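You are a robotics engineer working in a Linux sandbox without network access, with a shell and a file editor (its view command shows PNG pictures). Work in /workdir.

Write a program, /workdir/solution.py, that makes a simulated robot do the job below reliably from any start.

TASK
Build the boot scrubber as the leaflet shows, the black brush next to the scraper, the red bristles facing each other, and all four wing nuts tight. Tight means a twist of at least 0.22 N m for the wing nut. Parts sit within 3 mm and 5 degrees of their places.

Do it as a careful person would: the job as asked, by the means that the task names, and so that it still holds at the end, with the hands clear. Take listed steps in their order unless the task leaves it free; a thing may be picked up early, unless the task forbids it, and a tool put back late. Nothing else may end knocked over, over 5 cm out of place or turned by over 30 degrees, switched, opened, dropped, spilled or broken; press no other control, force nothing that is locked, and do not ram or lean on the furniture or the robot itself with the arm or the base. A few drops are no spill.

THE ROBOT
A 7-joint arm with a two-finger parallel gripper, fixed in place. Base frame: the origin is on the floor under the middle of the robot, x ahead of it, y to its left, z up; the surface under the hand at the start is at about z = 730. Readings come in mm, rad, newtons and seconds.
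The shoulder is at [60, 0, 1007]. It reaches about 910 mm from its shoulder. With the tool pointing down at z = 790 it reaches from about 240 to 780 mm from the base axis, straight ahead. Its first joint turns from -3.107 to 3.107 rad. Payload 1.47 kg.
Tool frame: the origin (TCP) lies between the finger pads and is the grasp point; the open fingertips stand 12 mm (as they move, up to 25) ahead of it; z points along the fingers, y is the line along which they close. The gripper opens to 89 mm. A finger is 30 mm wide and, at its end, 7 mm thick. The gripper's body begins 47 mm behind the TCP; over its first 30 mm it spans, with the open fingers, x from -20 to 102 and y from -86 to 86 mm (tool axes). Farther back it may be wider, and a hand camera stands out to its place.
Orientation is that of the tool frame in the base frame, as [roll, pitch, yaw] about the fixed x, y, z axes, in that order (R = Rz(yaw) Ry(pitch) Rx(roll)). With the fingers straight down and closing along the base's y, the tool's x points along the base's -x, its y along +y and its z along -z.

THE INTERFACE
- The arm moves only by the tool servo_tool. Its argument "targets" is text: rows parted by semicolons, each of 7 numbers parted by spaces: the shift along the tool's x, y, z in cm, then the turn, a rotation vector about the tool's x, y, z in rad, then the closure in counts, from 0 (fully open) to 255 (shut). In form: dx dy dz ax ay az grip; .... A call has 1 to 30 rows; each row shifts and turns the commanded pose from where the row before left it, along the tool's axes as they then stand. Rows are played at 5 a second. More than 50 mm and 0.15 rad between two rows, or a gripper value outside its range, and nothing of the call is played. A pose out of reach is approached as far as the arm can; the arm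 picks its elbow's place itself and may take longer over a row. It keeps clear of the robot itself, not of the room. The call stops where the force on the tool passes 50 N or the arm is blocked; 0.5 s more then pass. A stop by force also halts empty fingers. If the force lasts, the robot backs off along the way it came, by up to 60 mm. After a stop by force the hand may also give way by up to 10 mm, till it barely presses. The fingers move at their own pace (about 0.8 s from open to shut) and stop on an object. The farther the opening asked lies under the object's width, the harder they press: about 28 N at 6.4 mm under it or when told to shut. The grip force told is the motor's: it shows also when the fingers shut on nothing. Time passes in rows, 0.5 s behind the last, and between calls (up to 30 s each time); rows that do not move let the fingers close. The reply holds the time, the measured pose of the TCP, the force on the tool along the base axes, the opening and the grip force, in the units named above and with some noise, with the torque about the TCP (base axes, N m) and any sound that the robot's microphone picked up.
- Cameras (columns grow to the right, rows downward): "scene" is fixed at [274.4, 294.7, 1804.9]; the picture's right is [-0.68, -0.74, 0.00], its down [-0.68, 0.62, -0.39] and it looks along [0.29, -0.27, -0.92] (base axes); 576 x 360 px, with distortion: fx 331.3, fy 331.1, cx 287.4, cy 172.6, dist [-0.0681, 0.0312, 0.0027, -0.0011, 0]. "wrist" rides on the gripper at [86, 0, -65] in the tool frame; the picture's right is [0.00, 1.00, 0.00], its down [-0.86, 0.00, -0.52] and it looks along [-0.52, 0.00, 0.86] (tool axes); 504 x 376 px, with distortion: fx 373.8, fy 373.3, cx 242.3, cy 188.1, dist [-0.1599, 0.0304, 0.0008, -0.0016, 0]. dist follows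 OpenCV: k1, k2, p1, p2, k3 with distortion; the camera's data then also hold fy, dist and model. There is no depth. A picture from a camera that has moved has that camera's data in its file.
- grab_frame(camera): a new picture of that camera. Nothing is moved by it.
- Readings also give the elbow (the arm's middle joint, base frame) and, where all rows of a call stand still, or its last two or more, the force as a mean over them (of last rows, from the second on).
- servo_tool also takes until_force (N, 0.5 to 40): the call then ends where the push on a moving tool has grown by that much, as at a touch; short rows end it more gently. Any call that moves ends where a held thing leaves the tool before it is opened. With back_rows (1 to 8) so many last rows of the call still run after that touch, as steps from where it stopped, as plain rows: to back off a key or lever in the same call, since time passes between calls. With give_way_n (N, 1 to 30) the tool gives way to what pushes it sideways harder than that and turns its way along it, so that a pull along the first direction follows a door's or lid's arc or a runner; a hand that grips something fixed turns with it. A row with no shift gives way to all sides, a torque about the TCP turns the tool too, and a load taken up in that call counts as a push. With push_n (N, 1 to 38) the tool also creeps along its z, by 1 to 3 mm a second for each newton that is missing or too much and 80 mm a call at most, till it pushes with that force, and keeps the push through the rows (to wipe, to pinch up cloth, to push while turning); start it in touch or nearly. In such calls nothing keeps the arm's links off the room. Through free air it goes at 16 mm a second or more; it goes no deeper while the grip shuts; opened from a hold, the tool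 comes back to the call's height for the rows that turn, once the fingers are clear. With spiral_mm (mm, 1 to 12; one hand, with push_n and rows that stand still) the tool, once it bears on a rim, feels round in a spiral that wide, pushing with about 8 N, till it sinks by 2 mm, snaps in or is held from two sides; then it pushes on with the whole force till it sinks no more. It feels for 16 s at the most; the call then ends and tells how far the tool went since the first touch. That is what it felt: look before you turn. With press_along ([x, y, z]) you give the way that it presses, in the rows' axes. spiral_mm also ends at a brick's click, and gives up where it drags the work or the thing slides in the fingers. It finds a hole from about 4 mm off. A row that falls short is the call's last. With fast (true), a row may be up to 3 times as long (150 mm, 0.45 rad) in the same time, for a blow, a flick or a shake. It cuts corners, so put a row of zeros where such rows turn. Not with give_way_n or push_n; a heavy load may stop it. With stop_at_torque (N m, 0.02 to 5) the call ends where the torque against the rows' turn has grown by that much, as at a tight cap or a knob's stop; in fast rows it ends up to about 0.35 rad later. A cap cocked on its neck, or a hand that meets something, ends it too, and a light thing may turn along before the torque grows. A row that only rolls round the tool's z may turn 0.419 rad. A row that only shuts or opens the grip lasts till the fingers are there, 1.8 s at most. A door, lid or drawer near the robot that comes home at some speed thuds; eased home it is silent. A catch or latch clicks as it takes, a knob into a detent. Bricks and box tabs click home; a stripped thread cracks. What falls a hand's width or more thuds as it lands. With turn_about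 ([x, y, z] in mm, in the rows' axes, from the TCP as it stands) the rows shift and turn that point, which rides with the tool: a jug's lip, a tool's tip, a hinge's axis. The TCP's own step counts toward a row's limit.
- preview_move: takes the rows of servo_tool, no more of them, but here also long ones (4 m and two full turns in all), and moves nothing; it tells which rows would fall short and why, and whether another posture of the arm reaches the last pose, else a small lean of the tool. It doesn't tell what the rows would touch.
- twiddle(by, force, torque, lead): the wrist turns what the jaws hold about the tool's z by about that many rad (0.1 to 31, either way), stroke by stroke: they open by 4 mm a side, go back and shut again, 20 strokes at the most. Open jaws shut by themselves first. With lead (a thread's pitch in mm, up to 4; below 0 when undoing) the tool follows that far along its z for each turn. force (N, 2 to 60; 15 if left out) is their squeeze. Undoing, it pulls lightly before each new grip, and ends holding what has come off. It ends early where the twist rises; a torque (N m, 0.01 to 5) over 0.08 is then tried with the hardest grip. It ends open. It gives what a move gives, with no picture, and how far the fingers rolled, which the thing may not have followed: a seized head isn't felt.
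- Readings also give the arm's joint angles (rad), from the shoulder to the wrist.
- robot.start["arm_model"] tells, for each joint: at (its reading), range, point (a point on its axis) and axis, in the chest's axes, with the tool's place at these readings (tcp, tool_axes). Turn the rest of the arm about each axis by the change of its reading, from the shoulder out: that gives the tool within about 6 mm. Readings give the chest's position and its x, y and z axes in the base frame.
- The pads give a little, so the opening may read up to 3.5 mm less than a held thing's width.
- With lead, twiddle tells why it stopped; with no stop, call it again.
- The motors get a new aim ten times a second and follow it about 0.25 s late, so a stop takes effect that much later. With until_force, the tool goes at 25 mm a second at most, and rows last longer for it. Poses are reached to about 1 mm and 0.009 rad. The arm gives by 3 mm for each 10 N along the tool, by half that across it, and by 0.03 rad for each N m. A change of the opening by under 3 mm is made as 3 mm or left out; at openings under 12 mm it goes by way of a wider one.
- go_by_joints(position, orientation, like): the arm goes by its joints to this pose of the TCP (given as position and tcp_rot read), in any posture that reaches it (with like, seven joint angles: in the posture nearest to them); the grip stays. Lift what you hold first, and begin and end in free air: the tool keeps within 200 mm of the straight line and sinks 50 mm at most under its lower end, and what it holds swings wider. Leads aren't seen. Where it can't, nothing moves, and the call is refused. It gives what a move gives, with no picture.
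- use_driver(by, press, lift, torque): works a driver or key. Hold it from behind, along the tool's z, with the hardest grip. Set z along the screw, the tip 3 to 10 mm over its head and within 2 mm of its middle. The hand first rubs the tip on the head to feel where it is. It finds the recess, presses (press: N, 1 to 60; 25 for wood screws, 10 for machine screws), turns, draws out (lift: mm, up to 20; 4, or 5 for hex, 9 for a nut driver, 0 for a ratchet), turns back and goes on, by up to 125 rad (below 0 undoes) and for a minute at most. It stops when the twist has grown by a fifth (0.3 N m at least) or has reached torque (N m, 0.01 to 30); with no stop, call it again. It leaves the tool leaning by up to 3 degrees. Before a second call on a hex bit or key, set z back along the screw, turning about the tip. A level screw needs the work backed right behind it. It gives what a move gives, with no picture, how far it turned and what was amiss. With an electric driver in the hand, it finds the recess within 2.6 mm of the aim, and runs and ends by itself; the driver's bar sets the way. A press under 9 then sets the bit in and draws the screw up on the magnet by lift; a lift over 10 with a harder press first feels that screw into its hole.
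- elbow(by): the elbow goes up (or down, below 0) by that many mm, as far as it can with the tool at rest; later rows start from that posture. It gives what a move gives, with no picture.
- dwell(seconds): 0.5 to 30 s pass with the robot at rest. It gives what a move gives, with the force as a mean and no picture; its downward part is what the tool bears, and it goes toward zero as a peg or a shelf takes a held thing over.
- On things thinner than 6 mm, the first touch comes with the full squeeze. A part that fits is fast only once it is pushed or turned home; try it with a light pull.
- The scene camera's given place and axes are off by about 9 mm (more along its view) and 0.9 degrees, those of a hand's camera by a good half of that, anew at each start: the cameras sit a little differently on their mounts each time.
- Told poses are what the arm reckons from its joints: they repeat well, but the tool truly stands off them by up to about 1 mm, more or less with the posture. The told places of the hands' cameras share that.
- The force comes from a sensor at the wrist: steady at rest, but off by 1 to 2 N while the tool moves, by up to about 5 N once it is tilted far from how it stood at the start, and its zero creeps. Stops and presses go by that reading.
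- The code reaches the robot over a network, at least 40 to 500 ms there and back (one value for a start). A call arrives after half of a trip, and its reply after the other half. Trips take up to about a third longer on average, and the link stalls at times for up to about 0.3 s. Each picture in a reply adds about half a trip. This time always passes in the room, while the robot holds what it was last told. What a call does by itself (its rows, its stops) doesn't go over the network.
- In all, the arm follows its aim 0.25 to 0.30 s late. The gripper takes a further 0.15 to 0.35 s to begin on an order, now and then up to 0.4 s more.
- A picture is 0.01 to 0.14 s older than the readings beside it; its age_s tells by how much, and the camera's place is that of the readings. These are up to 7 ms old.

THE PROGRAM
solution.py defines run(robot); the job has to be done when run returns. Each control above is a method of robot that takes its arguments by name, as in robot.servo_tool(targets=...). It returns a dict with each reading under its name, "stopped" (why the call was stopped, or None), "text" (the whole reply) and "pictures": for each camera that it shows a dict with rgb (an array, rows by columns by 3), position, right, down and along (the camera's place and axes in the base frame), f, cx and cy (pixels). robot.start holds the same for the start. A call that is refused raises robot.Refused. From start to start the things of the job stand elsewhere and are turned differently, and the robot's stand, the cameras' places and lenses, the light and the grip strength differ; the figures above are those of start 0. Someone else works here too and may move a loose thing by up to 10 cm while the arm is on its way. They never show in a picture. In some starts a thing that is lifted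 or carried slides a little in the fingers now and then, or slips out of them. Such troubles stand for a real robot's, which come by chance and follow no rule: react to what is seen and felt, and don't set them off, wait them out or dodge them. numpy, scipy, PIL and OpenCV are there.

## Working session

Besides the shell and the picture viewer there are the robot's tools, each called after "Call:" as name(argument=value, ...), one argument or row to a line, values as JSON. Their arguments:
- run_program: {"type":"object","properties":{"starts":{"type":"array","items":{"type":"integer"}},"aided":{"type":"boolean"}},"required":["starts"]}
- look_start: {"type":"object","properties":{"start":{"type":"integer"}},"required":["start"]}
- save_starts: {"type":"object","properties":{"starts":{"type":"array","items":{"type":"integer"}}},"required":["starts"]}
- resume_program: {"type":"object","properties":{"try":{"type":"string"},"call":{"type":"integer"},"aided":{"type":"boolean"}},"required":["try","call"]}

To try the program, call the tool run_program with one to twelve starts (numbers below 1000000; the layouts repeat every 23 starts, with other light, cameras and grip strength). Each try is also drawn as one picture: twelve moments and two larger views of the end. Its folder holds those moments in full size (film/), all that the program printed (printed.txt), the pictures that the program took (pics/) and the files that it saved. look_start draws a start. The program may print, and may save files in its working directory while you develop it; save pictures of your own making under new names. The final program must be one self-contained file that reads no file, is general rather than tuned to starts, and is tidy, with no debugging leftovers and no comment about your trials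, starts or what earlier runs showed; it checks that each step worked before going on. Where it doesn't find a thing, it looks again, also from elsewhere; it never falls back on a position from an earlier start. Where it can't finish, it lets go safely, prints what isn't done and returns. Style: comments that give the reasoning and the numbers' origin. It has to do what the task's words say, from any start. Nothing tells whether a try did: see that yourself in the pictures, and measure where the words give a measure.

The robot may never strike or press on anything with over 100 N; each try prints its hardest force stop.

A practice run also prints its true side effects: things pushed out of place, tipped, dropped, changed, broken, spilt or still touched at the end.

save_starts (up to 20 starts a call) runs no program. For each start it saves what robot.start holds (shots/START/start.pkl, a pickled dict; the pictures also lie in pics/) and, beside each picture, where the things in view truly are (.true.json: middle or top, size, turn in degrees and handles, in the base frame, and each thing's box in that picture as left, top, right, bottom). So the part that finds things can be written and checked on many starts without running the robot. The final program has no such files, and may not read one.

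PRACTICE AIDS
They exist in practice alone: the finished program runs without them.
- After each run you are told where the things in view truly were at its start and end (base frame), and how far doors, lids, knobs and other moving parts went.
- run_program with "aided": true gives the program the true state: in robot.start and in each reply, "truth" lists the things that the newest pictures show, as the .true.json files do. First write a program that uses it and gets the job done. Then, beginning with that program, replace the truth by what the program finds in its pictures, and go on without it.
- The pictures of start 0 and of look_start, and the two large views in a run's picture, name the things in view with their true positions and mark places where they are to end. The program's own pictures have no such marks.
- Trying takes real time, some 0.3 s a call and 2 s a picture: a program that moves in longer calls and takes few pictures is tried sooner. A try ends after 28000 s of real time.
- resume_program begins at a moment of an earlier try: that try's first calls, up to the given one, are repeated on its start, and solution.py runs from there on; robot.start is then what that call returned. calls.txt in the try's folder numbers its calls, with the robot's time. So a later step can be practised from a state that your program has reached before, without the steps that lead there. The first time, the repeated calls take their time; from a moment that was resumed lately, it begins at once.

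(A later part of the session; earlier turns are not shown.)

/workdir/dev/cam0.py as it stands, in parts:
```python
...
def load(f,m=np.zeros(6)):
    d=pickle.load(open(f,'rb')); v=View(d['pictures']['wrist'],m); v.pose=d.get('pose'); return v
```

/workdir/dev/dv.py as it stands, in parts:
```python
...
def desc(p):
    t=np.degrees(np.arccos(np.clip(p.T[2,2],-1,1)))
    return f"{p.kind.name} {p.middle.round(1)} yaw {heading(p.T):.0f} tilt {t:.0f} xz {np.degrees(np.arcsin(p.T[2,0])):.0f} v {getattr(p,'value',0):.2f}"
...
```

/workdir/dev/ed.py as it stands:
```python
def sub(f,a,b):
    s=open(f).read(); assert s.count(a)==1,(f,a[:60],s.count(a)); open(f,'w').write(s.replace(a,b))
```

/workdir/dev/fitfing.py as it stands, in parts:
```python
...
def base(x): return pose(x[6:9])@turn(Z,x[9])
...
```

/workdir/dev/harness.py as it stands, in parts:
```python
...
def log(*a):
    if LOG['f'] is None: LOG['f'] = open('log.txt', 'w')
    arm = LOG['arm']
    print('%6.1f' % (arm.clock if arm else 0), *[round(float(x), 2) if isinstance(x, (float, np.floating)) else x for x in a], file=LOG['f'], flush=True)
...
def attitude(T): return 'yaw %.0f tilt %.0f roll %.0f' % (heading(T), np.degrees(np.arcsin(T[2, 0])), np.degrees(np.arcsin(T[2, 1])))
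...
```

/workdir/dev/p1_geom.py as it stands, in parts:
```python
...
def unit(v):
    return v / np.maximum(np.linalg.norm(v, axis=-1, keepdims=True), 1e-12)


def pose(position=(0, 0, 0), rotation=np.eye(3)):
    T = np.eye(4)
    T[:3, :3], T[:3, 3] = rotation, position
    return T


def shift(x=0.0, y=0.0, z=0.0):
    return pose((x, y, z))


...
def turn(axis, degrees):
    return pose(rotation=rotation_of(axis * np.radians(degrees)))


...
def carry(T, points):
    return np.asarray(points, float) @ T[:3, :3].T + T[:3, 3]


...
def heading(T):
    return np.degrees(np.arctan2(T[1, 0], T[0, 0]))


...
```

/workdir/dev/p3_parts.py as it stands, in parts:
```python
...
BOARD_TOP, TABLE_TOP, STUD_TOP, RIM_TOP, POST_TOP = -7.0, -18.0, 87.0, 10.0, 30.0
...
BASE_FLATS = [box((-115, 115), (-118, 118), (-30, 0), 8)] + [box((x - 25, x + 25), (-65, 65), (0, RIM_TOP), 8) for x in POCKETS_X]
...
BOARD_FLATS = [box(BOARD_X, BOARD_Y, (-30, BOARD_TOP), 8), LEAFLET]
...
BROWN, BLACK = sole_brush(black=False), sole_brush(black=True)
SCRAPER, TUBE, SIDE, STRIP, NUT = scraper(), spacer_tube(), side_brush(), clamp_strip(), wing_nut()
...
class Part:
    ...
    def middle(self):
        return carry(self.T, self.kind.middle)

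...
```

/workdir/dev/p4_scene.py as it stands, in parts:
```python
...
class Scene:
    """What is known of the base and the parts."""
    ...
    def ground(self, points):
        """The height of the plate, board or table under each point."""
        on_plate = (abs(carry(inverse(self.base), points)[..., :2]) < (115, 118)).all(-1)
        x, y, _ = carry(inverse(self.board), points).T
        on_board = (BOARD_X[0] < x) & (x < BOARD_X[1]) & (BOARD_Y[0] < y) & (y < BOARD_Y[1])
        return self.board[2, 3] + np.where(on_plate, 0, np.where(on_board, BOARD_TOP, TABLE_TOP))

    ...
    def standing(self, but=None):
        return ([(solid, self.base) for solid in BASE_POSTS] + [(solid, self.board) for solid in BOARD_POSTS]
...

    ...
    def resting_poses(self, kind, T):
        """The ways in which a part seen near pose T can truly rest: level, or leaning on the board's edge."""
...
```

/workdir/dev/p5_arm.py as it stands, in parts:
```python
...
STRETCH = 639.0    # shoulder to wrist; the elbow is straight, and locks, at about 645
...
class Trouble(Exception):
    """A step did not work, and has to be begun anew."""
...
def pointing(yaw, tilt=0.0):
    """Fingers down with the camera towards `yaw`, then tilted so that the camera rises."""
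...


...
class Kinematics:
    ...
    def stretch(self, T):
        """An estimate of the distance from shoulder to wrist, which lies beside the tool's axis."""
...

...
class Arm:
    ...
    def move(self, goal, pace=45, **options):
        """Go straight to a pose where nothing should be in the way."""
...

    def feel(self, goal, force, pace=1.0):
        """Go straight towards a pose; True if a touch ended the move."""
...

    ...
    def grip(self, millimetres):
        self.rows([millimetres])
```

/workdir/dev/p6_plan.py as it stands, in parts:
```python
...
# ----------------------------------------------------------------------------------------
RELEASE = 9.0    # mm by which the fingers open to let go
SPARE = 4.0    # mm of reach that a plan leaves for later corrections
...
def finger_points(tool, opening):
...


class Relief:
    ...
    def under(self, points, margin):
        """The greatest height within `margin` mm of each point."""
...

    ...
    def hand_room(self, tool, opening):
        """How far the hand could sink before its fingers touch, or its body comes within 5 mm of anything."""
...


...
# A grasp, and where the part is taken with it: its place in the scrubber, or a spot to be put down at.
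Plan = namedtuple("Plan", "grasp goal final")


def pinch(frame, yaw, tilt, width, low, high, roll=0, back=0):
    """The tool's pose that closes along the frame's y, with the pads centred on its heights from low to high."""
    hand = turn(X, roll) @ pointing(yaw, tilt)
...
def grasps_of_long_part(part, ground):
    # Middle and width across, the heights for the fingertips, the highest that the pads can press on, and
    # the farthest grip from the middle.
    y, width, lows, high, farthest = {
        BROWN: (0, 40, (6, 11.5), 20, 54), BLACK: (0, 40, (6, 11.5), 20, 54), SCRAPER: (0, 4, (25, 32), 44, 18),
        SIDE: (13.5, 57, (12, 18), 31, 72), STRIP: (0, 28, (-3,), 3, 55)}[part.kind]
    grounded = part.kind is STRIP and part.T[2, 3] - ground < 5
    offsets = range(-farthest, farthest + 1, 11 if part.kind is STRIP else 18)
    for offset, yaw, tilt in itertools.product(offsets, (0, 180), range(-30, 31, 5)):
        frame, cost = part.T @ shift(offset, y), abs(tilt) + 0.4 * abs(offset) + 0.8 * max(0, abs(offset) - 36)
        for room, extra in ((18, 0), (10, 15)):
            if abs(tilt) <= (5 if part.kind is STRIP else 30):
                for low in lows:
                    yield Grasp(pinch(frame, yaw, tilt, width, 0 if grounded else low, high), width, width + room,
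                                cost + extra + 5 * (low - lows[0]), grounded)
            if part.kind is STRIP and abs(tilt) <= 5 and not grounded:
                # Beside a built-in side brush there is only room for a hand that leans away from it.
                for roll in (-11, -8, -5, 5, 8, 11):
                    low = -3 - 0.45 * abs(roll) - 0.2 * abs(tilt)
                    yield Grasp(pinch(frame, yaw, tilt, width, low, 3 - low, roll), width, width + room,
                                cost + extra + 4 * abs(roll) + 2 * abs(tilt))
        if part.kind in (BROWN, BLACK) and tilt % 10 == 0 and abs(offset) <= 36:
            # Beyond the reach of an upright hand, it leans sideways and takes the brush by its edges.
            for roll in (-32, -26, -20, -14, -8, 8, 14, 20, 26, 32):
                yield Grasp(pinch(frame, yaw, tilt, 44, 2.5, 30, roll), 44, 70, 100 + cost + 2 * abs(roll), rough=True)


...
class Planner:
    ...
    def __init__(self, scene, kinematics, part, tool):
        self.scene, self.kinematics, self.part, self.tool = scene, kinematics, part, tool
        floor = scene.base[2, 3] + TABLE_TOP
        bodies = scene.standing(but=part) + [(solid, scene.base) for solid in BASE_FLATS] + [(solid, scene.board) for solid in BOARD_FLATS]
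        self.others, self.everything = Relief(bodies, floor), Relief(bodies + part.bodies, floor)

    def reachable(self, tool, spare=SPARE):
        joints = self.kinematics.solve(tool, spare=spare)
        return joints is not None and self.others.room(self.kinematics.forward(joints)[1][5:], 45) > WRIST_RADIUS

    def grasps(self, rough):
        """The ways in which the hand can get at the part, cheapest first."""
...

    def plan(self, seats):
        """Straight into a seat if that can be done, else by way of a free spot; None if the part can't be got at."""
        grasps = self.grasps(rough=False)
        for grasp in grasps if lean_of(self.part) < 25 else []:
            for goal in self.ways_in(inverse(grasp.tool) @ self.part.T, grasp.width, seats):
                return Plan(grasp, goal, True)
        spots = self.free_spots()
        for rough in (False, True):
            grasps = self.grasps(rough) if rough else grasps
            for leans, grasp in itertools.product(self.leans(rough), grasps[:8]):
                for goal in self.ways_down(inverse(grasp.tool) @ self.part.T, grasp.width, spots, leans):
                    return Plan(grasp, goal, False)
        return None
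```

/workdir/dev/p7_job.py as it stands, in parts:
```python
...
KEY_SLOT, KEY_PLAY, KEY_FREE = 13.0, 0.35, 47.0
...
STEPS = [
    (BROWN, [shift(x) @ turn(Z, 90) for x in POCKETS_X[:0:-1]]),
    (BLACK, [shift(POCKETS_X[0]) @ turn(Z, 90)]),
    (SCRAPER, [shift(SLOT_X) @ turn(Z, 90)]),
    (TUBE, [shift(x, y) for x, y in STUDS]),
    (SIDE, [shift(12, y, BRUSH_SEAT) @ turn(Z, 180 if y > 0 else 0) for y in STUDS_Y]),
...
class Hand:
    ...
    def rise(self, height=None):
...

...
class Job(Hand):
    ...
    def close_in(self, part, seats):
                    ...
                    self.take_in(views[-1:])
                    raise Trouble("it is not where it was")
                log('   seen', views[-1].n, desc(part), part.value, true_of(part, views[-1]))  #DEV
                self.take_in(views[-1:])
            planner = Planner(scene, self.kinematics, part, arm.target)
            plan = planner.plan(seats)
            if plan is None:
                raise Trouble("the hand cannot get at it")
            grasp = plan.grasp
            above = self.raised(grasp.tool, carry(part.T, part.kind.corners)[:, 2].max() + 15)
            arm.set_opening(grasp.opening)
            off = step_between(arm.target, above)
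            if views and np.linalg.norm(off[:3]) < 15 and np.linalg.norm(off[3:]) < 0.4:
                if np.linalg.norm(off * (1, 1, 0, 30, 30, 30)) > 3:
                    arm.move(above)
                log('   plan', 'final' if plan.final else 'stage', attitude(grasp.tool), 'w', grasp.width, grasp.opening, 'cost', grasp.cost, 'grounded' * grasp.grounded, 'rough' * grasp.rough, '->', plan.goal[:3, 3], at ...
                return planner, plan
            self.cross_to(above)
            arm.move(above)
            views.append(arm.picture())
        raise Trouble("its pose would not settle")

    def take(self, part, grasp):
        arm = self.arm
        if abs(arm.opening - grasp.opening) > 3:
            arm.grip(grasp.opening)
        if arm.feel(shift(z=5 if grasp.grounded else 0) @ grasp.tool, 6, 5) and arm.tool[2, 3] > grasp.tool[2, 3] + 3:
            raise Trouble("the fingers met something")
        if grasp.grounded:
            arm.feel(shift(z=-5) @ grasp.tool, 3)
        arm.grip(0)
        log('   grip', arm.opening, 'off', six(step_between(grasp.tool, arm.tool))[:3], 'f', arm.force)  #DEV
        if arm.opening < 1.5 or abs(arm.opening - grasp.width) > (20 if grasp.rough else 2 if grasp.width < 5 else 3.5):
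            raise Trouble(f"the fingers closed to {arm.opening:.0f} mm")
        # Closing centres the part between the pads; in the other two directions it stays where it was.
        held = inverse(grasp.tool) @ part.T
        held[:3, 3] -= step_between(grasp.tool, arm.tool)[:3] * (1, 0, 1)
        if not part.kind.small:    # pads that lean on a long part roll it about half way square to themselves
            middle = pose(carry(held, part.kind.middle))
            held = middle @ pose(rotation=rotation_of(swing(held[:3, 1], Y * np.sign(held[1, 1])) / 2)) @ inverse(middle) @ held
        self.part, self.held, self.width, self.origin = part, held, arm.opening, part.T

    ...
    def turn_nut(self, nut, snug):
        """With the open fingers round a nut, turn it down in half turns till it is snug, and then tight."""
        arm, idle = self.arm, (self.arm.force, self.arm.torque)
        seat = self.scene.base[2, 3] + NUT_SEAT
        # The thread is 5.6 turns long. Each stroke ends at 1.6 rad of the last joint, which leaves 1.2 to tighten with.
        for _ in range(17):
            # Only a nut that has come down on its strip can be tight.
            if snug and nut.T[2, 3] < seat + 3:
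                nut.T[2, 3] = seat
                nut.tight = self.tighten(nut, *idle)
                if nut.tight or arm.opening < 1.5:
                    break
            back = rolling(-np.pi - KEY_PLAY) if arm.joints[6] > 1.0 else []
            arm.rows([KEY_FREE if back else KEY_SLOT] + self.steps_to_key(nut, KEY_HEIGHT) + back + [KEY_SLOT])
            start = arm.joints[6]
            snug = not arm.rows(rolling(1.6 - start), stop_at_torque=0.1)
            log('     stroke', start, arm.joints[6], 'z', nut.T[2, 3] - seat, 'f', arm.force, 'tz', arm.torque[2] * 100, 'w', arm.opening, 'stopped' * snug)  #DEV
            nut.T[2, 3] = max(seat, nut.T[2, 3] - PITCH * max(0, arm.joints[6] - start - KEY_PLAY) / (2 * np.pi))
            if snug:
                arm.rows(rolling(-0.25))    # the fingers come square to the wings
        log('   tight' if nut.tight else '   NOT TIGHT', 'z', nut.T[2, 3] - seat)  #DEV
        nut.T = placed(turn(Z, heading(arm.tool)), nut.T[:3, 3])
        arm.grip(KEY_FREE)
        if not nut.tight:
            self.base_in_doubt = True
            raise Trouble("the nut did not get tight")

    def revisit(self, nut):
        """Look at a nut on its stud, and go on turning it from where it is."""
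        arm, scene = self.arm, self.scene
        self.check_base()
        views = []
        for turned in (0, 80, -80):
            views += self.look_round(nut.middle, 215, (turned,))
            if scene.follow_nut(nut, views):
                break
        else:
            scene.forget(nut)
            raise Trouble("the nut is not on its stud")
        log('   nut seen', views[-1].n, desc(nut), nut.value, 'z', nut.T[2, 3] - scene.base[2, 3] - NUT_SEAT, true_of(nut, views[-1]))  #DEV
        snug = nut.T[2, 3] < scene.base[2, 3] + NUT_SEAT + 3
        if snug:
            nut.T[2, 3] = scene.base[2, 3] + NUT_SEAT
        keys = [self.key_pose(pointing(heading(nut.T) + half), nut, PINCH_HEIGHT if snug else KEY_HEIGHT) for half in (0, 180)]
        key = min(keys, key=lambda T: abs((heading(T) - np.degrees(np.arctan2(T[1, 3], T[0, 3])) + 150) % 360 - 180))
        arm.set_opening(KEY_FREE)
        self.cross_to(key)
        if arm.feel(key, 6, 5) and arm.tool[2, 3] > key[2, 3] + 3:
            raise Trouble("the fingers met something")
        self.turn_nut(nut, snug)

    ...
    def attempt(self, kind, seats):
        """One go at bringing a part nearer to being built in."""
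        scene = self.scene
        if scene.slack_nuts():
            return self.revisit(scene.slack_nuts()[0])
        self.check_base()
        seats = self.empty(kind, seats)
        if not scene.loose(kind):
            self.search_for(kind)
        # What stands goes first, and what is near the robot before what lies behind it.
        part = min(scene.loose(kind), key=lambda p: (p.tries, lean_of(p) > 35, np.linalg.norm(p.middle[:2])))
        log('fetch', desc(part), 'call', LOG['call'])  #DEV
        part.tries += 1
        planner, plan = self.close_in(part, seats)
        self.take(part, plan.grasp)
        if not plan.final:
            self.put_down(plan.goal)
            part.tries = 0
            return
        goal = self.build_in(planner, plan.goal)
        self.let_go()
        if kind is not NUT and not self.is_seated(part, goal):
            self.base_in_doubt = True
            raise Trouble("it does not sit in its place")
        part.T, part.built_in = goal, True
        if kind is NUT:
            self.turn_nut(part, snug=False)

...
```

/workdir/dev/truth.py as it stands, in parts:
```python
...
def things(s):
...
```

```bash
cd /workdir/dev; python3 - <<'E'
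from ed import sub
f='p6_plan.py'
sub(f,'''Plan = namedtuple("Plan", "grasp goal final")
''','''Plan = namedtuple("Plan", "grasp goal final")
# A part that can't be gripped where it is gets pushed along the ground: the tool's first pose, the opening,
# the tool's way from there, and the pose in which that should leave the part.
Shove = namedtuple("Shove", "tool opening way result")
''')
sub(f,'''    def plan(self, seats):
        """Straight into a seat if that can be done, else by way of a free spot; None if the part can't be got at."""
''','''    def slid(self, way):
        """The part's pose after sliding along a way, or None if that is not free and level."""
        part, kind = self.part, self.part.kind
        result = pose(way) @ part.T
        if not kind.small:
            result = self.scene.resting_poses(kind, result)[0]
        floors, heights = self.scene.ground(carry(result, kind.corners)), carry(part.T, kind.corners)[:, 2]
        # It must not fall off the board, and only gets up on it if it leans on its edge already.
        foot = heights[kind.corners[:, 2] < 1].max() if not kind.small else heights.min()
        if np.ptp(floors) > 0 or not heights.min() - 4 < floors[0] < foot + 4:
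            return None
        inner = np.vstack([solid.points for solid in kind.solids])
        inner = carry(result, inner - 3 * np.sign(inner - kind.middle))
        swept = np.vstack([inner - way * share for share in np.linspace(0, 0.9, 8)])
        return result if self.others.under(swept, 0).max() < floors[0] + 1 else None

    def pushing(self, way):
        """A pose of the tool behind the part from which two fingers, side by side, can push it along a way."""
        part, ahead = self.part, unit(way)
        corners = carry(part.T, part.kind.corners)
        opening = max(0, 0.55 * np.ptp(corners @ np.cross(Z, ahead)) - 16)
        top = corners[part.kind.corners[:, 2] > part.kind.middle[2], 2].min() if not part.kind.small else corners[:, 2].max()
        for tilt, half, sense in itertools.product(range(0, 46, 5), (0, 180), (1, -1)):
            hand = pointing(np.degrees(np.arctan2(ahead[1], ahead[0])) + half, sense * tilt)
            tips = finger_points(hand, opening)
            hand = pose(part.middle * (1, 1, 0) - tips[tips[:, 2] < tips[:, 2].min() + 0.1].mean(0)) @ hand
            for height in np.arange(corners[:, 2].min() + 2, top - (3 if part.kind.small else 12), 3):
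                behind = ((part.middle - corners) @ ahead).max() + np.arange(0, 70, 3)
                tools = (pose(height * Z - ahead * back) @ hand for back in behind)
                tool = next((T for T in tools if self.kinematics.stretch(T) > STRETCH or self.everything.hand_room(T, opening) > 1), None)
                if tool is None:
                    continue
                path = [pose(ahead * s) @ tool for s in np.linspace(-3, np.linalg.norm(way) + 5, 10)]
                if self.reachable(path[0]) and self.reachable(path[-1]) and all(self.others.hand_room(T, opening) > 1 for T in path):
                    return path[0], opening
        return None

    def shove(self):
        """The shortest shove that leaves the part where the hand can get at it."""
        part = self.part
        ways = [turn(Z, heading(part.T) + yaw)[:3, 0] for yaw in range(0, 360, 45 if part.kind.small else 90)]
        for distance, ahead in itertools.product((30, 50, 70, 95, 120), ways):
            result = self.slid(distance * ahead)
            push = result is not None and self.pushing(distance * ahead)
            if push:
                everything, start = self.everything, part.T
                part.T = result
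                self.everything = Relief(self.bodies + part.bodies, self.floor)
                handy = any(grasp.cost < 45 for grasp in self.grasps(rough=False))
                part.T, self.everything = start, everything
                if handy:
                    return Shove(*push, (distance + 8) * ahead, result)
        return None

    def plan(self, seats):
        """Straight into a seat if that can be done, else by way of a free spot, else a shove; None if nothing helps."""
''')
sub(f,'''                    return Plan(grasp, goal, False)
        return None
''','''                    return Plan(grasp, goal, False)
        return self.shove()
''')
s=open(f).read()
a=s.index("        floor = scene.base[2, 3] + TABLE_TOP"); b=s.index("    def reachable")
s=s[:a]+'''        self.floor = scene.board[2, 3] + TABLE_TOP
        self.bodies = (scene.standing(but=part) + [(solid, scene.base) for solid in BASE_FLATS]
                       + [(solid, scene.board) for solid in BOARD_FLATS])
        self.others, self.everything = Relief(self.bodies, self.floor), Relief(self.bodies + part.bodies, self.floor)

'''+s[b:]
s=s.replace("        if part.kind in (BROWN, BLACK) and tilt % 10 == 0","        if ROUGH and part.kind in (BROWN, BLACK) and tilt % 10 == 0").replace("RELEASE = 9.0","ROUGH = False\nRELEASE = 9.0")
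open(f,'w').write(s)
f='p7_job.py'
sub(f,"            grasp = plan.grasp\n","            grasp = plan if isinstance(plan, Shove) else plan.grasp\n")
sub(f,"                log('   plan', 'final' if","                log('   shove', attitude(plan.tool), plan.tool[:3, 3], plan.opening, plan.way) if grasp is plan else log('   plan', 'final' if")
sub(f,'''    def take(self, part, grasp):
        arm = self.arm
        if abs(arm.opening - grasp.opening) > 3:
            arm.grip(grasp.opening)
        if arm.feel(shift(z=5 if grasp.grounded else 0) @ grasp.tool, 6, 5) and arm.tool[2, 3] > grasp.tool[2, 3] + 3:
            raise Trouble("the fingers met something")
''','''    def descend(self, tool, opening):
        arm = self.arm
        if abs(arm.opening - opening) > 3:
            arm.grip(opening)
        if arm.feel(tool, 6, 5) and arm.tool[2, 3] > tool[2, 3] + 3:
            raise Trouble("the fingers met something")

    def push(self, part, shove):
        arm, end = self.arm, pose(shove.way) @ shove.tool
        self.descend(shove.tool, shove.opening)
        # A part that has to climb the board's edge jams under the fingers unless they rise with it.
        for _ in range(5):
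            if not arm.feel(end, 4, 1.6):
                break
            log('     jam', arm.tool[:3, 3], arm.force)  #DEV
            end = shift(z=3.5) @ end
            arm.move(shift(z=3.5) @ arm.target)
        short = (end - arm.target)[:3, 3] * (1, 1, 0)
        part.T = pose(-short) @ shove.result
        arm.move(pose(-6 * unit(shove.way)) @ arm.target)
        self.rise()

    def take(self, part, grasp):
        arm = self.arm
        self.descend(shift(z=5 if grasp.grounded else 0) @ grasp.tool, grasp.opening)
''')
sub(f,'''        if arm.feel(key, 6, 5) and arm.tool[2, 3] > key[2, 3] + 3:
            raise Trouble("the fingers met something")
''','''        self.descend(key, KEY_FREE)
''')
sub(f,'''        self.take(part, plan.grasp)
''','''        if isinstance(plan, Shove):
            return self.push(part, plan)
        self.take(part, plan.grasp)
''')
sub(f,'''            # Only a nut that has come down on its strip can be tight.
            if snug and nut.T[2, 3] < seat + 3:
                nut.T[2, 3] = seat
''','''            if snug:
                if nut.T[2, 3] < seat + 4:    # the count of turns is rough
                    nut.T[2, 3] = seat
''')
sub(f,"NUT_SEAT + 3\n","NUT_SEAT + 4\n")
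E
cat > t_.py <<'E'
from dv import *
from truth import things
import time,sys
K=Kinematics(pickle.load(open('../shots/0/start.pkl','rb')))
def ang(T): return 'yaw %.0f tilt %.0f roll %.0f'%(heading(T),np.degrees(np.arcsin(T[2,0])),np.degrees(np.arcsin(T[2,1])))
for s in range(23):
    T=things(s); y0=[t['centre'][1] for t in T if 'scraper' in t['name']][0]+300
    S=Scene(pose((673,y0+1,748.5))); S.parts=[Part(SCRAPER,S.base@shift(-100,-300,-7)@turn(Z,90))]+[Part(BROWN,S.base@x) for x in STEPS[0][1]]+[Part(STRIP,S.base@shift(25,y,2)) for y in (-172,172)]
    b=[t for t in T if 'black' in t['name']][0]; P=pose(np.array(b['centre'])+(-.5,1,.5))@turn(Z,b['yaw']+180)@shift(z=-19)
    R=S.resting_poses(BLACK,P); P=min(R,key=lambda r:abs(np.degrees(np.arccos(min(1,r[2,2])))-b['tilt']))
    p=Part(BLACK,P); S.parts.append(p)
    for k in range(3):
        t=time.time(); pl=Planner(S,K,p,pointing(0)).plan([S.base@STEPS[1][1][0]])
        if pl is None: print(s,'NO PLAN',desc(p)); break
        if isinstance(pl,Shove): print(s,desc(p)[16:-7],'SHOVE',ang(pl.tool),pl.tool[:3,3].round(),round(pl.opening),pl.way.round(),'%.1fs'%(time.time()-t)); p.T=pl.result
        else: print(s,desc(p)[16:-7],ang(pl.grasp.tool),round(pl.grasp.cost),pl.final); break
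E
python3 t_.py
```

```text
0  [ 801.5 -285.   760.5] yaw -148 tilt 0 xz 0 yaw 32 tilt 30 roll 0 66 False
1  [ 777.5 -358.   760.5] yaw 90 tilt 0 xz 0 SHOVE yaw 180 tilt -45 roll 0 [ 814. -358.  790.] 50 [-58.   0.   0.] 1.1s
1  [ 727.5 -358.   760.5] yaw 90 tilt 0 xz 0 yaw -90 tilt 30 roll 0 30 True
2  [ 777.5 -258.   760.5] yaw 90 tilt 0 xz 0 SHOVE yaw 180 tilt -25 roll 0 [ 817. -258.  784.] 50 [-38.   0.   0.] 0.6s
2  [ 747.5 -258.   760.5] yaw 90 tilt 0 xz 0 yaw -90 tilt 20 roll 0 20 True
3 NO PLAN black sole brush [ 777.5 -408.   760.5] yaw 90 tilt 0 xz 0 v 0.00
4 NO PLAN black sole brush [ 777.5 -408.   760.5] yaw 90 tilt 0 xz 0 v 0.00
5 NO PLAN black sole brush [ 788.5 -337.   760.5] yaw 62 tilt 0 xz 0 v 0.00
6 NO PLAN black sole brush [ 778.5 -392.   760.5] yaw 93 tilt 0 xz 0 v 0.00
7  [ 819.5 -225.   759.6] yaw -47 tilt 11 xz -7 yaw -42 tilt 22 roll 8 44 False
8  [ 830.5 -183.   755.7] yaw 87 tilt 23 xz 0 SHOVE yaw 177 tilt -35 roll 0 [ 871. -185.  779.] 50 [-78.   4.   0.] 1.8s
8  [ 760.6 -179.4  760.5] yaw 87 tilt 0 xz 0 yaw -93 tilt 20 roll 0 27 True
9 NO PLAN black sole brush [ 798.5 -346.   760.5] yaw -127 tilt 0 xz 0 v 0.00
10 NO PLAN black sole brush [ 789.5 -348.   760.5] yaw -116 tilt 0 xz 0 v 0.00
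11  [ 777.5 -308.   760.5] yaw 90 tilt 0 xz 0 SHOVE yaw 180 tilt -35 roll 0 [ 822. -308.  781.] 50 [-38.   0.   0.] 0.6s
11  [ 747.5 -308.   760.5] yaw 90 tilt 0 xz 0 yaw -90 tilt 25 roll 0 67 True
12 NO PLAN black sole brush [ 811.5 -342.   749.5] yaw 91 tilt 0 xz 0 v 0.00
13  [ 763.5 -348.   760.5] yaw 95 tilt 0 xz 0 SHOVE yaw -175 tilt -40 roll 0 [ 805. -344.  784.] 50 [-38.  -3.   0.] 0.7s
13  [ 733.6 -350.6  760.5] yaw 95 tilt 0 xz 0 yaw -85 tilt 25 roll 0 25 True
14  [ 777.5 -258.   760.5] yaw 90 tilt 0 xz 0 SHOVE yaw 180 tilt -25 roll 0 [ 817. -258.  784.] 50 [-38.   0.   0.] 0.6s
14  [ 747.5 -258.   760.5] yaw 90 tilt 0 xz 0 yaw -90 tilt 20 roll 0 20 True
15  [ 800.5 -342.   760.5] yaw 178 tilt 0 xz 0 yaw -2 tilt 20 roll 0 34 True
16  [ 783.5 -337.   760.5] yaw -62 tilt 0 xz 0 yaw -62 tilt 30 roll 0 30 True
17  [ 785.5 -340.   760.5] yaw 120 tilt 0 xz 0 yaw -60 tilt 30 roll 0 30 True
18  [ 777.5 -358.   760.5] yaw 90 tilt 0 xz 0 SHOVE yaw 180 tilt -45 roll 0 [ 814. -358.  790.] 50 [-58.   0.   0.] 1.1s
18  [ 727.5 -358.   760.5] yaw 90 tilt 0 xz 0 yaw -90 tilt 30 roll 0 30 True
19  [ 777.5 -358.   760.5] yaw 90 tilt 0 xz 0 SHOVE yaw 180 tilt -45 roll 0 [ 814. -358.  790.] 50 [-58.   0.   0.] 1.0s
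19  [ 727.5 -358.   760.5] yaw 90 tilt 0 xz 0 yaw -90 tilt 30 roll 0 30 True
20  [ 777.5 -308.   760.5] yaw 90 tilt 0 xz 0 SHOVE yaw 180 tilt -35 roll 0 [ 822. -308.  781.] 50 [-38.   0.   0.] 0.6s
20  [ 747.5 -308.   760.5] yaw 90 tilt 0 xz 0 yaw -90 tilt 25 roll 0 67 True
21  [ 777.5 -308.   760.5] yaw 90 tilt 0 xz 0 SHOVE yaw 180 tilt -35 roll 0 [ 822. -308.  781.] 50 [-38.   0.   0.] 0.5s
21  [ 747.5 -308.   760.5] yaw 90 tilt 0 xz 0 yaw -90 tilt 25 roll 0 67 True
22  [ 786.5 -328.   760.5] yaw -87 tilt 0 xz 0 SHOVE yaw -177 tilt -40 roll 0 [ 822. -326.  790.] 50 [-58.  -3.   0.] 0.9s
22  [ 736.6 -330.6  760.5] yaw -87 tilt 0 xz 0 yaw -87 tilt 25 roll 0 25 True
```

```bash
cd /workdir/dev; wc -l p*.py; cat build.py; cat p1_geom.py
```

```text
   133 p1_geom.py
   204 p2_view.py
   180 p3_parts.py
   348 p4_scene.py
   174 p5_arm.py
   339 p6_plan.py
   541 p7_job.py
  1919 total
"""build.py final | dev [RUN CALL] [FILE]"""
import sys,glob,re,base64
mode=sys.argv[1]; a=sys.argv[2:]
src='\n\n'.join(open(f).read().strip('\n')+'\n' for f in sorted(glob.glob('/workdir/dev/p[0-9]_*.py')))
if mode=='final':
    src='\n'.join(l for l in src.split('\n') if not l.rstrip().endswith('#DEV'))
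else:
    src+=open('/workdir/dev/harness.py').read()
    if len(a)>=2:
        r,s=a[0].split('_'); src+="import base64\nSTATE = pickle.loads(base64.b64decode(%r))\n"%base64.b64encode(open(f'/workdir/runs/{r}_start{s}/s{int(a[1]):03d}.pkl','rb').read()); a=a[2:]
    if a: src+='\n'+open(a[0]).read()
compile(src,'solution','exec')
open('/workdir/solution.py','w').write(src); print(len(src.split('\n')),'lines')
import itertools
from collections import namedtuple

import cv2
import numpy as np
from scipy.optimize import least_squares  #DEV
from scipy.optimize import linprog
from scipy.spatial import ConvexHull
from scipy.spatial.transform import Rotation

# ----------------------------------------------------------------------------------------
# Poses (4 x 4, millimetres) and convex solids
# ----------------------------------------------------------------------------------------
X, Y, Z = np.eye(3)


def unit(v):
    return v / np.maximum(np.linalg.norm(v, axis=-1, keepdims=True), 1e-12)


def pose(position=(0, 0, 0), rotation=np.eye(3)):
    T = np.eye(4)
    T[:3, :3], T[:3, 3] = rotation, position
    return T


def shift(x=0.0, y=0.0, z=0.0):
    return pose((x, y, z))


def placed(T, position):
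    return pose(position, T[:3, :3])


def rotation_of(vector):
    return cv2.Rodrigues(np.array(vector, float))[0]


def vector_of(rotation):
    return Rotation.from_matrix(rotation).as_rotvec()


def turn(axis, degrees):
    return pose(rotation=rotation_of(axis * np.radians(degrees)))


def inverse(T):
    return pose(-T[:3, :3].T @ T[:3, 3], T[:3, :3].T)


def carry(T, points):
    return np.asarray(points, float) @ T[:3, :3].T + T[:3, 3]


def nudged(T, step):
    """T moved by step = (shift, rotation vector), both in its own axes."""
    return T @ pose(step[:3], rotation_of(step[3:]))


def step_between(A, B):
    D = inverse(A) @ B
    return np.r_[D[:3, 3], vector_of(D[:3, :3])]


def swing(a, b):
    """The shortest rotation vector that turns direction a into direction b."""
    axis = np.cross(a, b)
    return unit(axis) * np.arctan2(np.linalg.norm(axis), a @ b)


def degrees_between(a, b):
    return np.degrees(np.arccos(np.clip(unit(a) @ unit(b), -1, 1)))


def heading(T):
    return np.degrees(np.arctan2(T[1, 0], T[0, 0]))


class Solid:
    """A convex body, with points strung along its edges for outlines and clearances."""

    def __init__(self, corners, spacing=2.0):
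        hull = ConvexHull(np.array(corners, float))
        self.corners, self.middle = hull.points, hull.points.mean(0)
        self.radius = np.linalg.norm(self.corners - self.middle, axis=1).max()
        self.planes = np.unique(hull.equations.round(6), axis=0)
        samples = []
        for face, (triangle, neighbours) in enumerate(zip(hull.simplices, hull.neighbors)):
            for k, other in enumerate(neighbours):
                if other > face and hull.equations[face, :3] @ hull.equations[other, :3] < 0.9999:
                    a, b = np.delete(triangle, k)
                    count = max(1, round(np.linalg.norm(hull.points[a] - hull.points[b]) / spacing))
                    samples += [(a, b, face, other, (i + 0.5) / count) for i in range(count)]
        samples = np.array(samples)
        a, b, left, right = samples[:, :4].astype(int).T
        self.ends = a, b, samples[:, 4:]  #DEV
        self.points = hull.points[a] + samples[:, 4:] * (hull.points[b] - hull.points[a])
        self.tangents = unit(hull.points[b] - hull.points[a])
        self.faces = hull.equations[left], hull.equations[right]

    def on_outline(self, eye):
        left, right = (face[:, :3] @ eye + face[:, 3] > 0 for face in self.faces)
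        return left != right

    def entry(self, eye, points):
        """Where the rays from the eye enter the body (1 = at the point; inf = they miss)."""
        slope = (points - eye) @ self.planes[:, :3].T
        t = -(self.planes[:, :3] @ eye + self.planes[:, 3]) / np.where(abs(slope) < 1e-9, 1e-9, slope)
        near, far = np.where(slope < 0, t, 0).max(1), np.where(slope >= 0, t, np.inf).min(1)
        return np.where(near < far, near, np.inf)

    def gap(self, points):
        """A lower bound of each point's distance from the body; negative inside."""
        return (points @ self.planes[:, :3].T + self.planes[:, 3]).max(1)


def box(xs, ys, zs, spacing=2.0):
    return Solid(list(itertools.product(xs, ys, zs)), spacing)


def ring(radius, z, x=0.0, y=0.0, sides=24):
    angles = np.arange(sides) * 2 * np.pi / sides
    return [(x + radius * np.cos(a), y + radius * np.sin(a), z) for a in angles]


def cylinder(radius, zs, x=0.0, y=0.0, sides=24, spacing=2.0):
    return Solid([p for z in zs for p in ring(radius, z, x, y, sides)], spacing)


def plate(outline_xz, thickness, spacing=2.0):
    return Solid([(x, s * thickness / 2, z) for x, z in outline_xz for s in (-1, 1)], spacing)
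```

```bash
cd /workdir/dev; ls; cat p2*.py
```

```text
build.py
cam0.py
dv.py
ed.py
fitfing.py
fitnut.py
harness.py
kin.py
lg.py
lib0.py
mont.py
mounts.pkl
p1_geom.py
p2_view.py
p3_parts.py
p4_scene.py
p5_arm.py
p6_plan.py
p7_job.py
see.py
sfm.py
sh.py
t_.py
tplan.py
tr.py
truth.py
tsurvey.py
# ----------------------------------------------------------------------------------------
# Pictures of the hand camera, and fitting outlines to them
# ----------------------------------------------------------------------------------------
# The camera's stated place on the gripper; its true place is measured in every run.
STATED_MOUNT = pose((86, 0, -65), unit(np.array([[0, 1, 0], [-0.8568, 0, -0.5157], [-0.5157, 0, 0.8568]])).T)


def ramp(value, zero, one):
    return np.clip((value - zero) / (one - zero), 0, 1)


class View:
    def __init__(self, picture, opening, mount, balance):
        u, _, vt = np.linalg.svd(np.array([picture["right"], picture["down"], picture["along"]]).T)
        self.tool = pose(picture["position"], u @ vt) @ inverse(STATED_MOUNT)
        self.opening, self.mount = opening, mount
        self.raw = picture["rgb"].astype(np.float32)
        self.size = np.array(self.raw.shape[1::-1])
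        self.focal = np.array([picture["f"], picture.get("fy", picture["f"])])
        self.centre = np.array([picture["cx"], picture["cy"]])
        self.lens = np.array(picture.get("dist", np.zeros(5)), float)
        self.set_balance(balance)

    def set_balance(self, balance):
        """Scores from 0 to 1 for each material, once the board has its usual colour."""
        self.rgb = self.raw * np.float32(balance)
        r, g, b = cv2.split(cv2.GaussianBlur(self.rgb, (0, 0), 0.7) + 3)
        light = (r + g + b) / 3
        steel = ramp(b / r, 0.72, 0.90) * ramp(g / r, 1.12, 1.05)
        glint = ramp(self.raw[..., 0], 200, 230) * ramp(g / r, 0.87, 0.92) * ramp(b / g, 0.96, 0.88)
        black = np.maximum(ramp(light, 110, 75) * ramp(g / r, 1.13, 1.06) * ramp(b / r, 0.74, 0.86),
                           ramp(light, 62, 44) * ramp(g / r, 1.32, 1.22) * ramp(g / r, 0.70, 0.77))
        self.score = {
            "green": ramp(g / r, 0.88, 1.04),
            "dark": ramp(light, 85, 45),
            # The grey mat in shadow is nearly black too, so this score goes on rising with darkness.
            "black": black * (1 + 1.2 * np.log(np.clip(80 / light, 1, 2.6))),
            "brass": np.maximum(ramp(b / g, 0.60, 0.44) * ramp(g / r, 0.56, 0.64), glint * ramp(g / r, 1.08, 1.04)),
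            "red": ramp(g / r, 0.52, 0.42) * ramp(b / g, 0.60, 0.72),
            "brown": ramp(g / r, 0.79, 0.73) * ramp(g / r, 0.48, 0.56) * ramp(b / g, 0.58, 0.68) * ramp(r, 150, 120),
            "wood": ramp(g / r, 0.98, 0.90) * ramp(g / r, 0.62, 0.72) * ramp(light, 35, 60),
            "steel": steel,
            "not steel": 1 - steel,
            "shade": -np.log(light),
        }

    @property
    def camera(self):
        return self.tool @ self.mount

    @property
    def eye(self):
        return self.camera[:3, 3]

    def project(self, points):
        q = carry(inverse(self.camera), points)
        n = q[..., :2] / np.maximum(q[..., 2:], 1.0)
        x, y = n[..., 0], n[..., 1]
        r2 = np.minimum(x * x + y * y, 2.0)
        k1, k2, p1, p2, k3 = self.lens
        bent = n * (1 + r2 * (k1 + r2 * (k2 + r2 * k3)))[..., None]
        bent += np.stack([2 * p1 * x * y + p2 * (r2 + 2 * x * x), p1 * (r2 + 2 * y * y) + 2 * p2 * x * y], -1)
        return bent * self.focal + self.centre

    def rays(self, pixels):
        n = (np.array(pixels, float).reshape(-1, 1, 2) - self.centre) / self.focal
        n = cv2.undistortPointsIter(n, np.eye(3), self.lens, None, None, (cv2.TERM_CRITERIA_COUNT, 20, 0))
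        return np.c_[n[:, 0], np.ones(len(n))] @ self.camera[:3, :3].T

    def at_height(self, pixels, z):
        rays = self.rays(pixels)
        return self.eye + rays * (z - self.eye[2]) / rays[:, 2:]

    def pixel_size(self, points):
        return np.linalg.norm(points - self.eye, axis=-1) / self.focal[0]

    def within(self, pixels, margin=2):
        return ((pixels >= margin) & (pixels <= self.size - 1 - margin)).all(-1)

    @staticmethod
    def sample(image, pixels):
        pixels = np.float32(pixels)
        return cv2.remap(image, pixels[..., 0], pixels[..., 1], cv2.INTER_LINEAR, borderMode=cv2.BORDER_REPLICATE)


def in_the_way(view, middle, radius, bodies):
    """Those (solid, pose) bodies that may hide some of the ball round `middle`."""
    sight, distance = unit(middle - view.eye), np.linalg.norm(middle - view.eye)
    near = []
    for solid, T in bodies:
        to_body = carry(T, solid.middle) - view.eye
        along = np.clip(to_body @ sight, 0, distance)
        if np.linalg.norm(to_body - along * sight) < solid.radius + radius * min(1, (along + solid.radius) / distance):
            near.append((solid, T))
    return near


def hidden(view, points, bodies, before=0.999):
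    """Which points have one of the (solid, pose) bodies in their line of sight."""
    result = np.zeros(len(points), bool)
    for solid, T in bodies:
        back = inverse(T)
        result |= solid.entry(carry(back, view.eye), carry(back, points)) < before
    return result


def outline(view, feature, T, blockers=()):
    """The visible outline of a feature at pose T: points in its frame, outward normals in the picture."""
    eye, own = carry(inverse(T), view.eye), [(s, T) for s in feature.solids + feature.masks]
    found = []
    for k, solid in enumerate(feature.solids):
        rim = solid.on_outline(eye)
        points, tangents = solid.points[rim], solid.tangents[rim]
        out = unit(np.cross(tangents, points - eye))
        out *= np.sign((out * (points - solid.middle)).sum(1))[:, None]
        pixels = view.project(carry(T, points))
        normals = unit(view.project(carry(T, points + 0.1 * tangents)) - pixels)[:, ::-1] * (1, -1)
        out *= 2.5 * view.pixel_size(carry(T, points))[:, None]
        beside = carry(T, points + out)
        normals *= np.sign((normals * (view.project(beside) - pixels)).sum(1))[:, None]
        keep = view.within(pixels, 4) & ~hidden(view, beside, own[:k] + own[k + 1:], np.inf)
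        keep &= ~hidden(view, beside, blockers, 1.0) & ~hidden(view, carry(T, points - out), blockers)
        found.append((points[keep], normals[keep]))
    return [np.concatenate(column) for column in zip(*found)]


def find_edges(view, material, pixels, normals, reach):
    """Along each normal, the pixel where the material ends, and by how much its score drops."""
    steps = np.arange(-reach - 2, reach + 2.25, 0.5)
    profile = view.sample(view.score[material], pixels[:, None] + steps[:, None] * normals[:, None])
    drop = (profile[:, :-8] + profile[:, 2:-6] - profile[:, 6:-2] - profile[:, 8:]) / 2
    steps = steps[4:-4]
    best = (drop * (1 - 0.5 * (steps / reach) ** 2)).argmax(1)
    offset = steps[best]
    # The scores saturate, so the edge is refined to where the two sides' colours mix by half.
    near = np.arange(-2.5, 2.75, 0.5)
    for _ in range(2):
        colours = view.sample(view.rgb, pixels[:, None] + (offset[:, None] + near)[..., None] * normals[:, None])
        inner, outer = colours[:, :2].mean(1, keepdims=True), colours[:, -2:].mean(1, keepdims=True)
        share = ((colours - outer) * (inner - outer)).sum(2) / (((inner - outer) ** 2).sum(2) + 1e-3)
        offset = offset + np.clip((np.clip(share, 0, 1).mean(1) - 0.5) * 5.5, -1, 1)
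    edges = pixels + offset[:, None] * normals
    return edges, drop[np.arange(len(best)), best] * view.within(edges, 3)


class Edges:
    """The edges in a picture that lie within `reach` mm of a feature's outline."""

    def __init__(self, view, feature, T, blockers, reach):
        self.view = view
        self.points, self.normals = outline(view, feature, T, blockers)
        self.pixels, self.noise = np.zeros((0, 2)), 1.0
        if len(self.points):
            size = np.median(view.pixel_size(carry(T, self.points)))
            reach = np.clip(max(reach, 2 * feature.roughness) / size, 2, 40)
            pixels, drop = find_edges(view, feature.material, view.project(carry(T, self.points)), self.normals, reach)
            clear = drop > 0.35
            self.points, self.normals, self.pixels = self.points[clear], self.normals[clear], pixels[clear]
            self.noise = reach / 4

    def misfit(self, T):
        return ((self.view.project(carry(T, self.points)) - self.pixels) * self.normals).sum(1) / self.noise


def robust_steps(misfit, x, spread, rounds=3):
    """Gauss-Newton with Cauchy weights, and a prior of the given spread round x = 0."""
    for _ in range(rounds):
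        r = misfit(x)
        J = np.stack([(misfit(x + d) - r) * 1e3 for d in np.diag(spread * 1e-3)], 1)
        weight = 0.25 / (1 + r * r)    # neighbouring edge points err together, so each counts a quarter
        x = x - spread * np.linalg.solve(J.T @ (J * weight[:, None]) + np.eye(len(x)), J.T @ (weight * r) + x / spread)
    return x


def fit(features, T, views, blockers, spread, frame, reaches):
    """Move pose T till the outlines lie on the pictures' edges; spread is (mm x 3, degrees x 3) in `frame`."""
    inside, spread = inverse(frame) @ T, np.r_[spread[:3], np.radians(spread[3:])]
    step = np.zeros(6)
    for reach in reaches:
        edges = [Edges(view, feature, nudged(frame, step) @ inside, near, reach)
                 for view, near in zip(views, blockers) for feature in features]

        def misfit(x):
            moved = nudged(frame, x) @ inside
            return np.concatenate([e.misfit(moved) for e in edges])

        step = robust_steps(misfit, step, spread)
    return nudged(frame, step) @ inside


def contrast(features, T, views, blockers):
    """How well pose T explains the pictures (1 = the material ends all along the outline), and mm of outline seen."""
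    drops = []
    for view, near in zip(views, blockers):
        for feature in features:
            points, normals = outline(view, feature, T, near)
            if len(points):
                points = carry(T, points)
                across = normals * (1.5 + (0.4 + 1.5 * feature.roughness) / view.pixel_size(points))[:, None]
                inner, outer = view.sample(view.score[feature.material], view.project(points) + np.stack([-across, across]))
                drops += list(np.clip(inner - outer, 0, 1))
    return float(np.mean(drops)) if drops else 0.0, 2.0 * len(drops)
```

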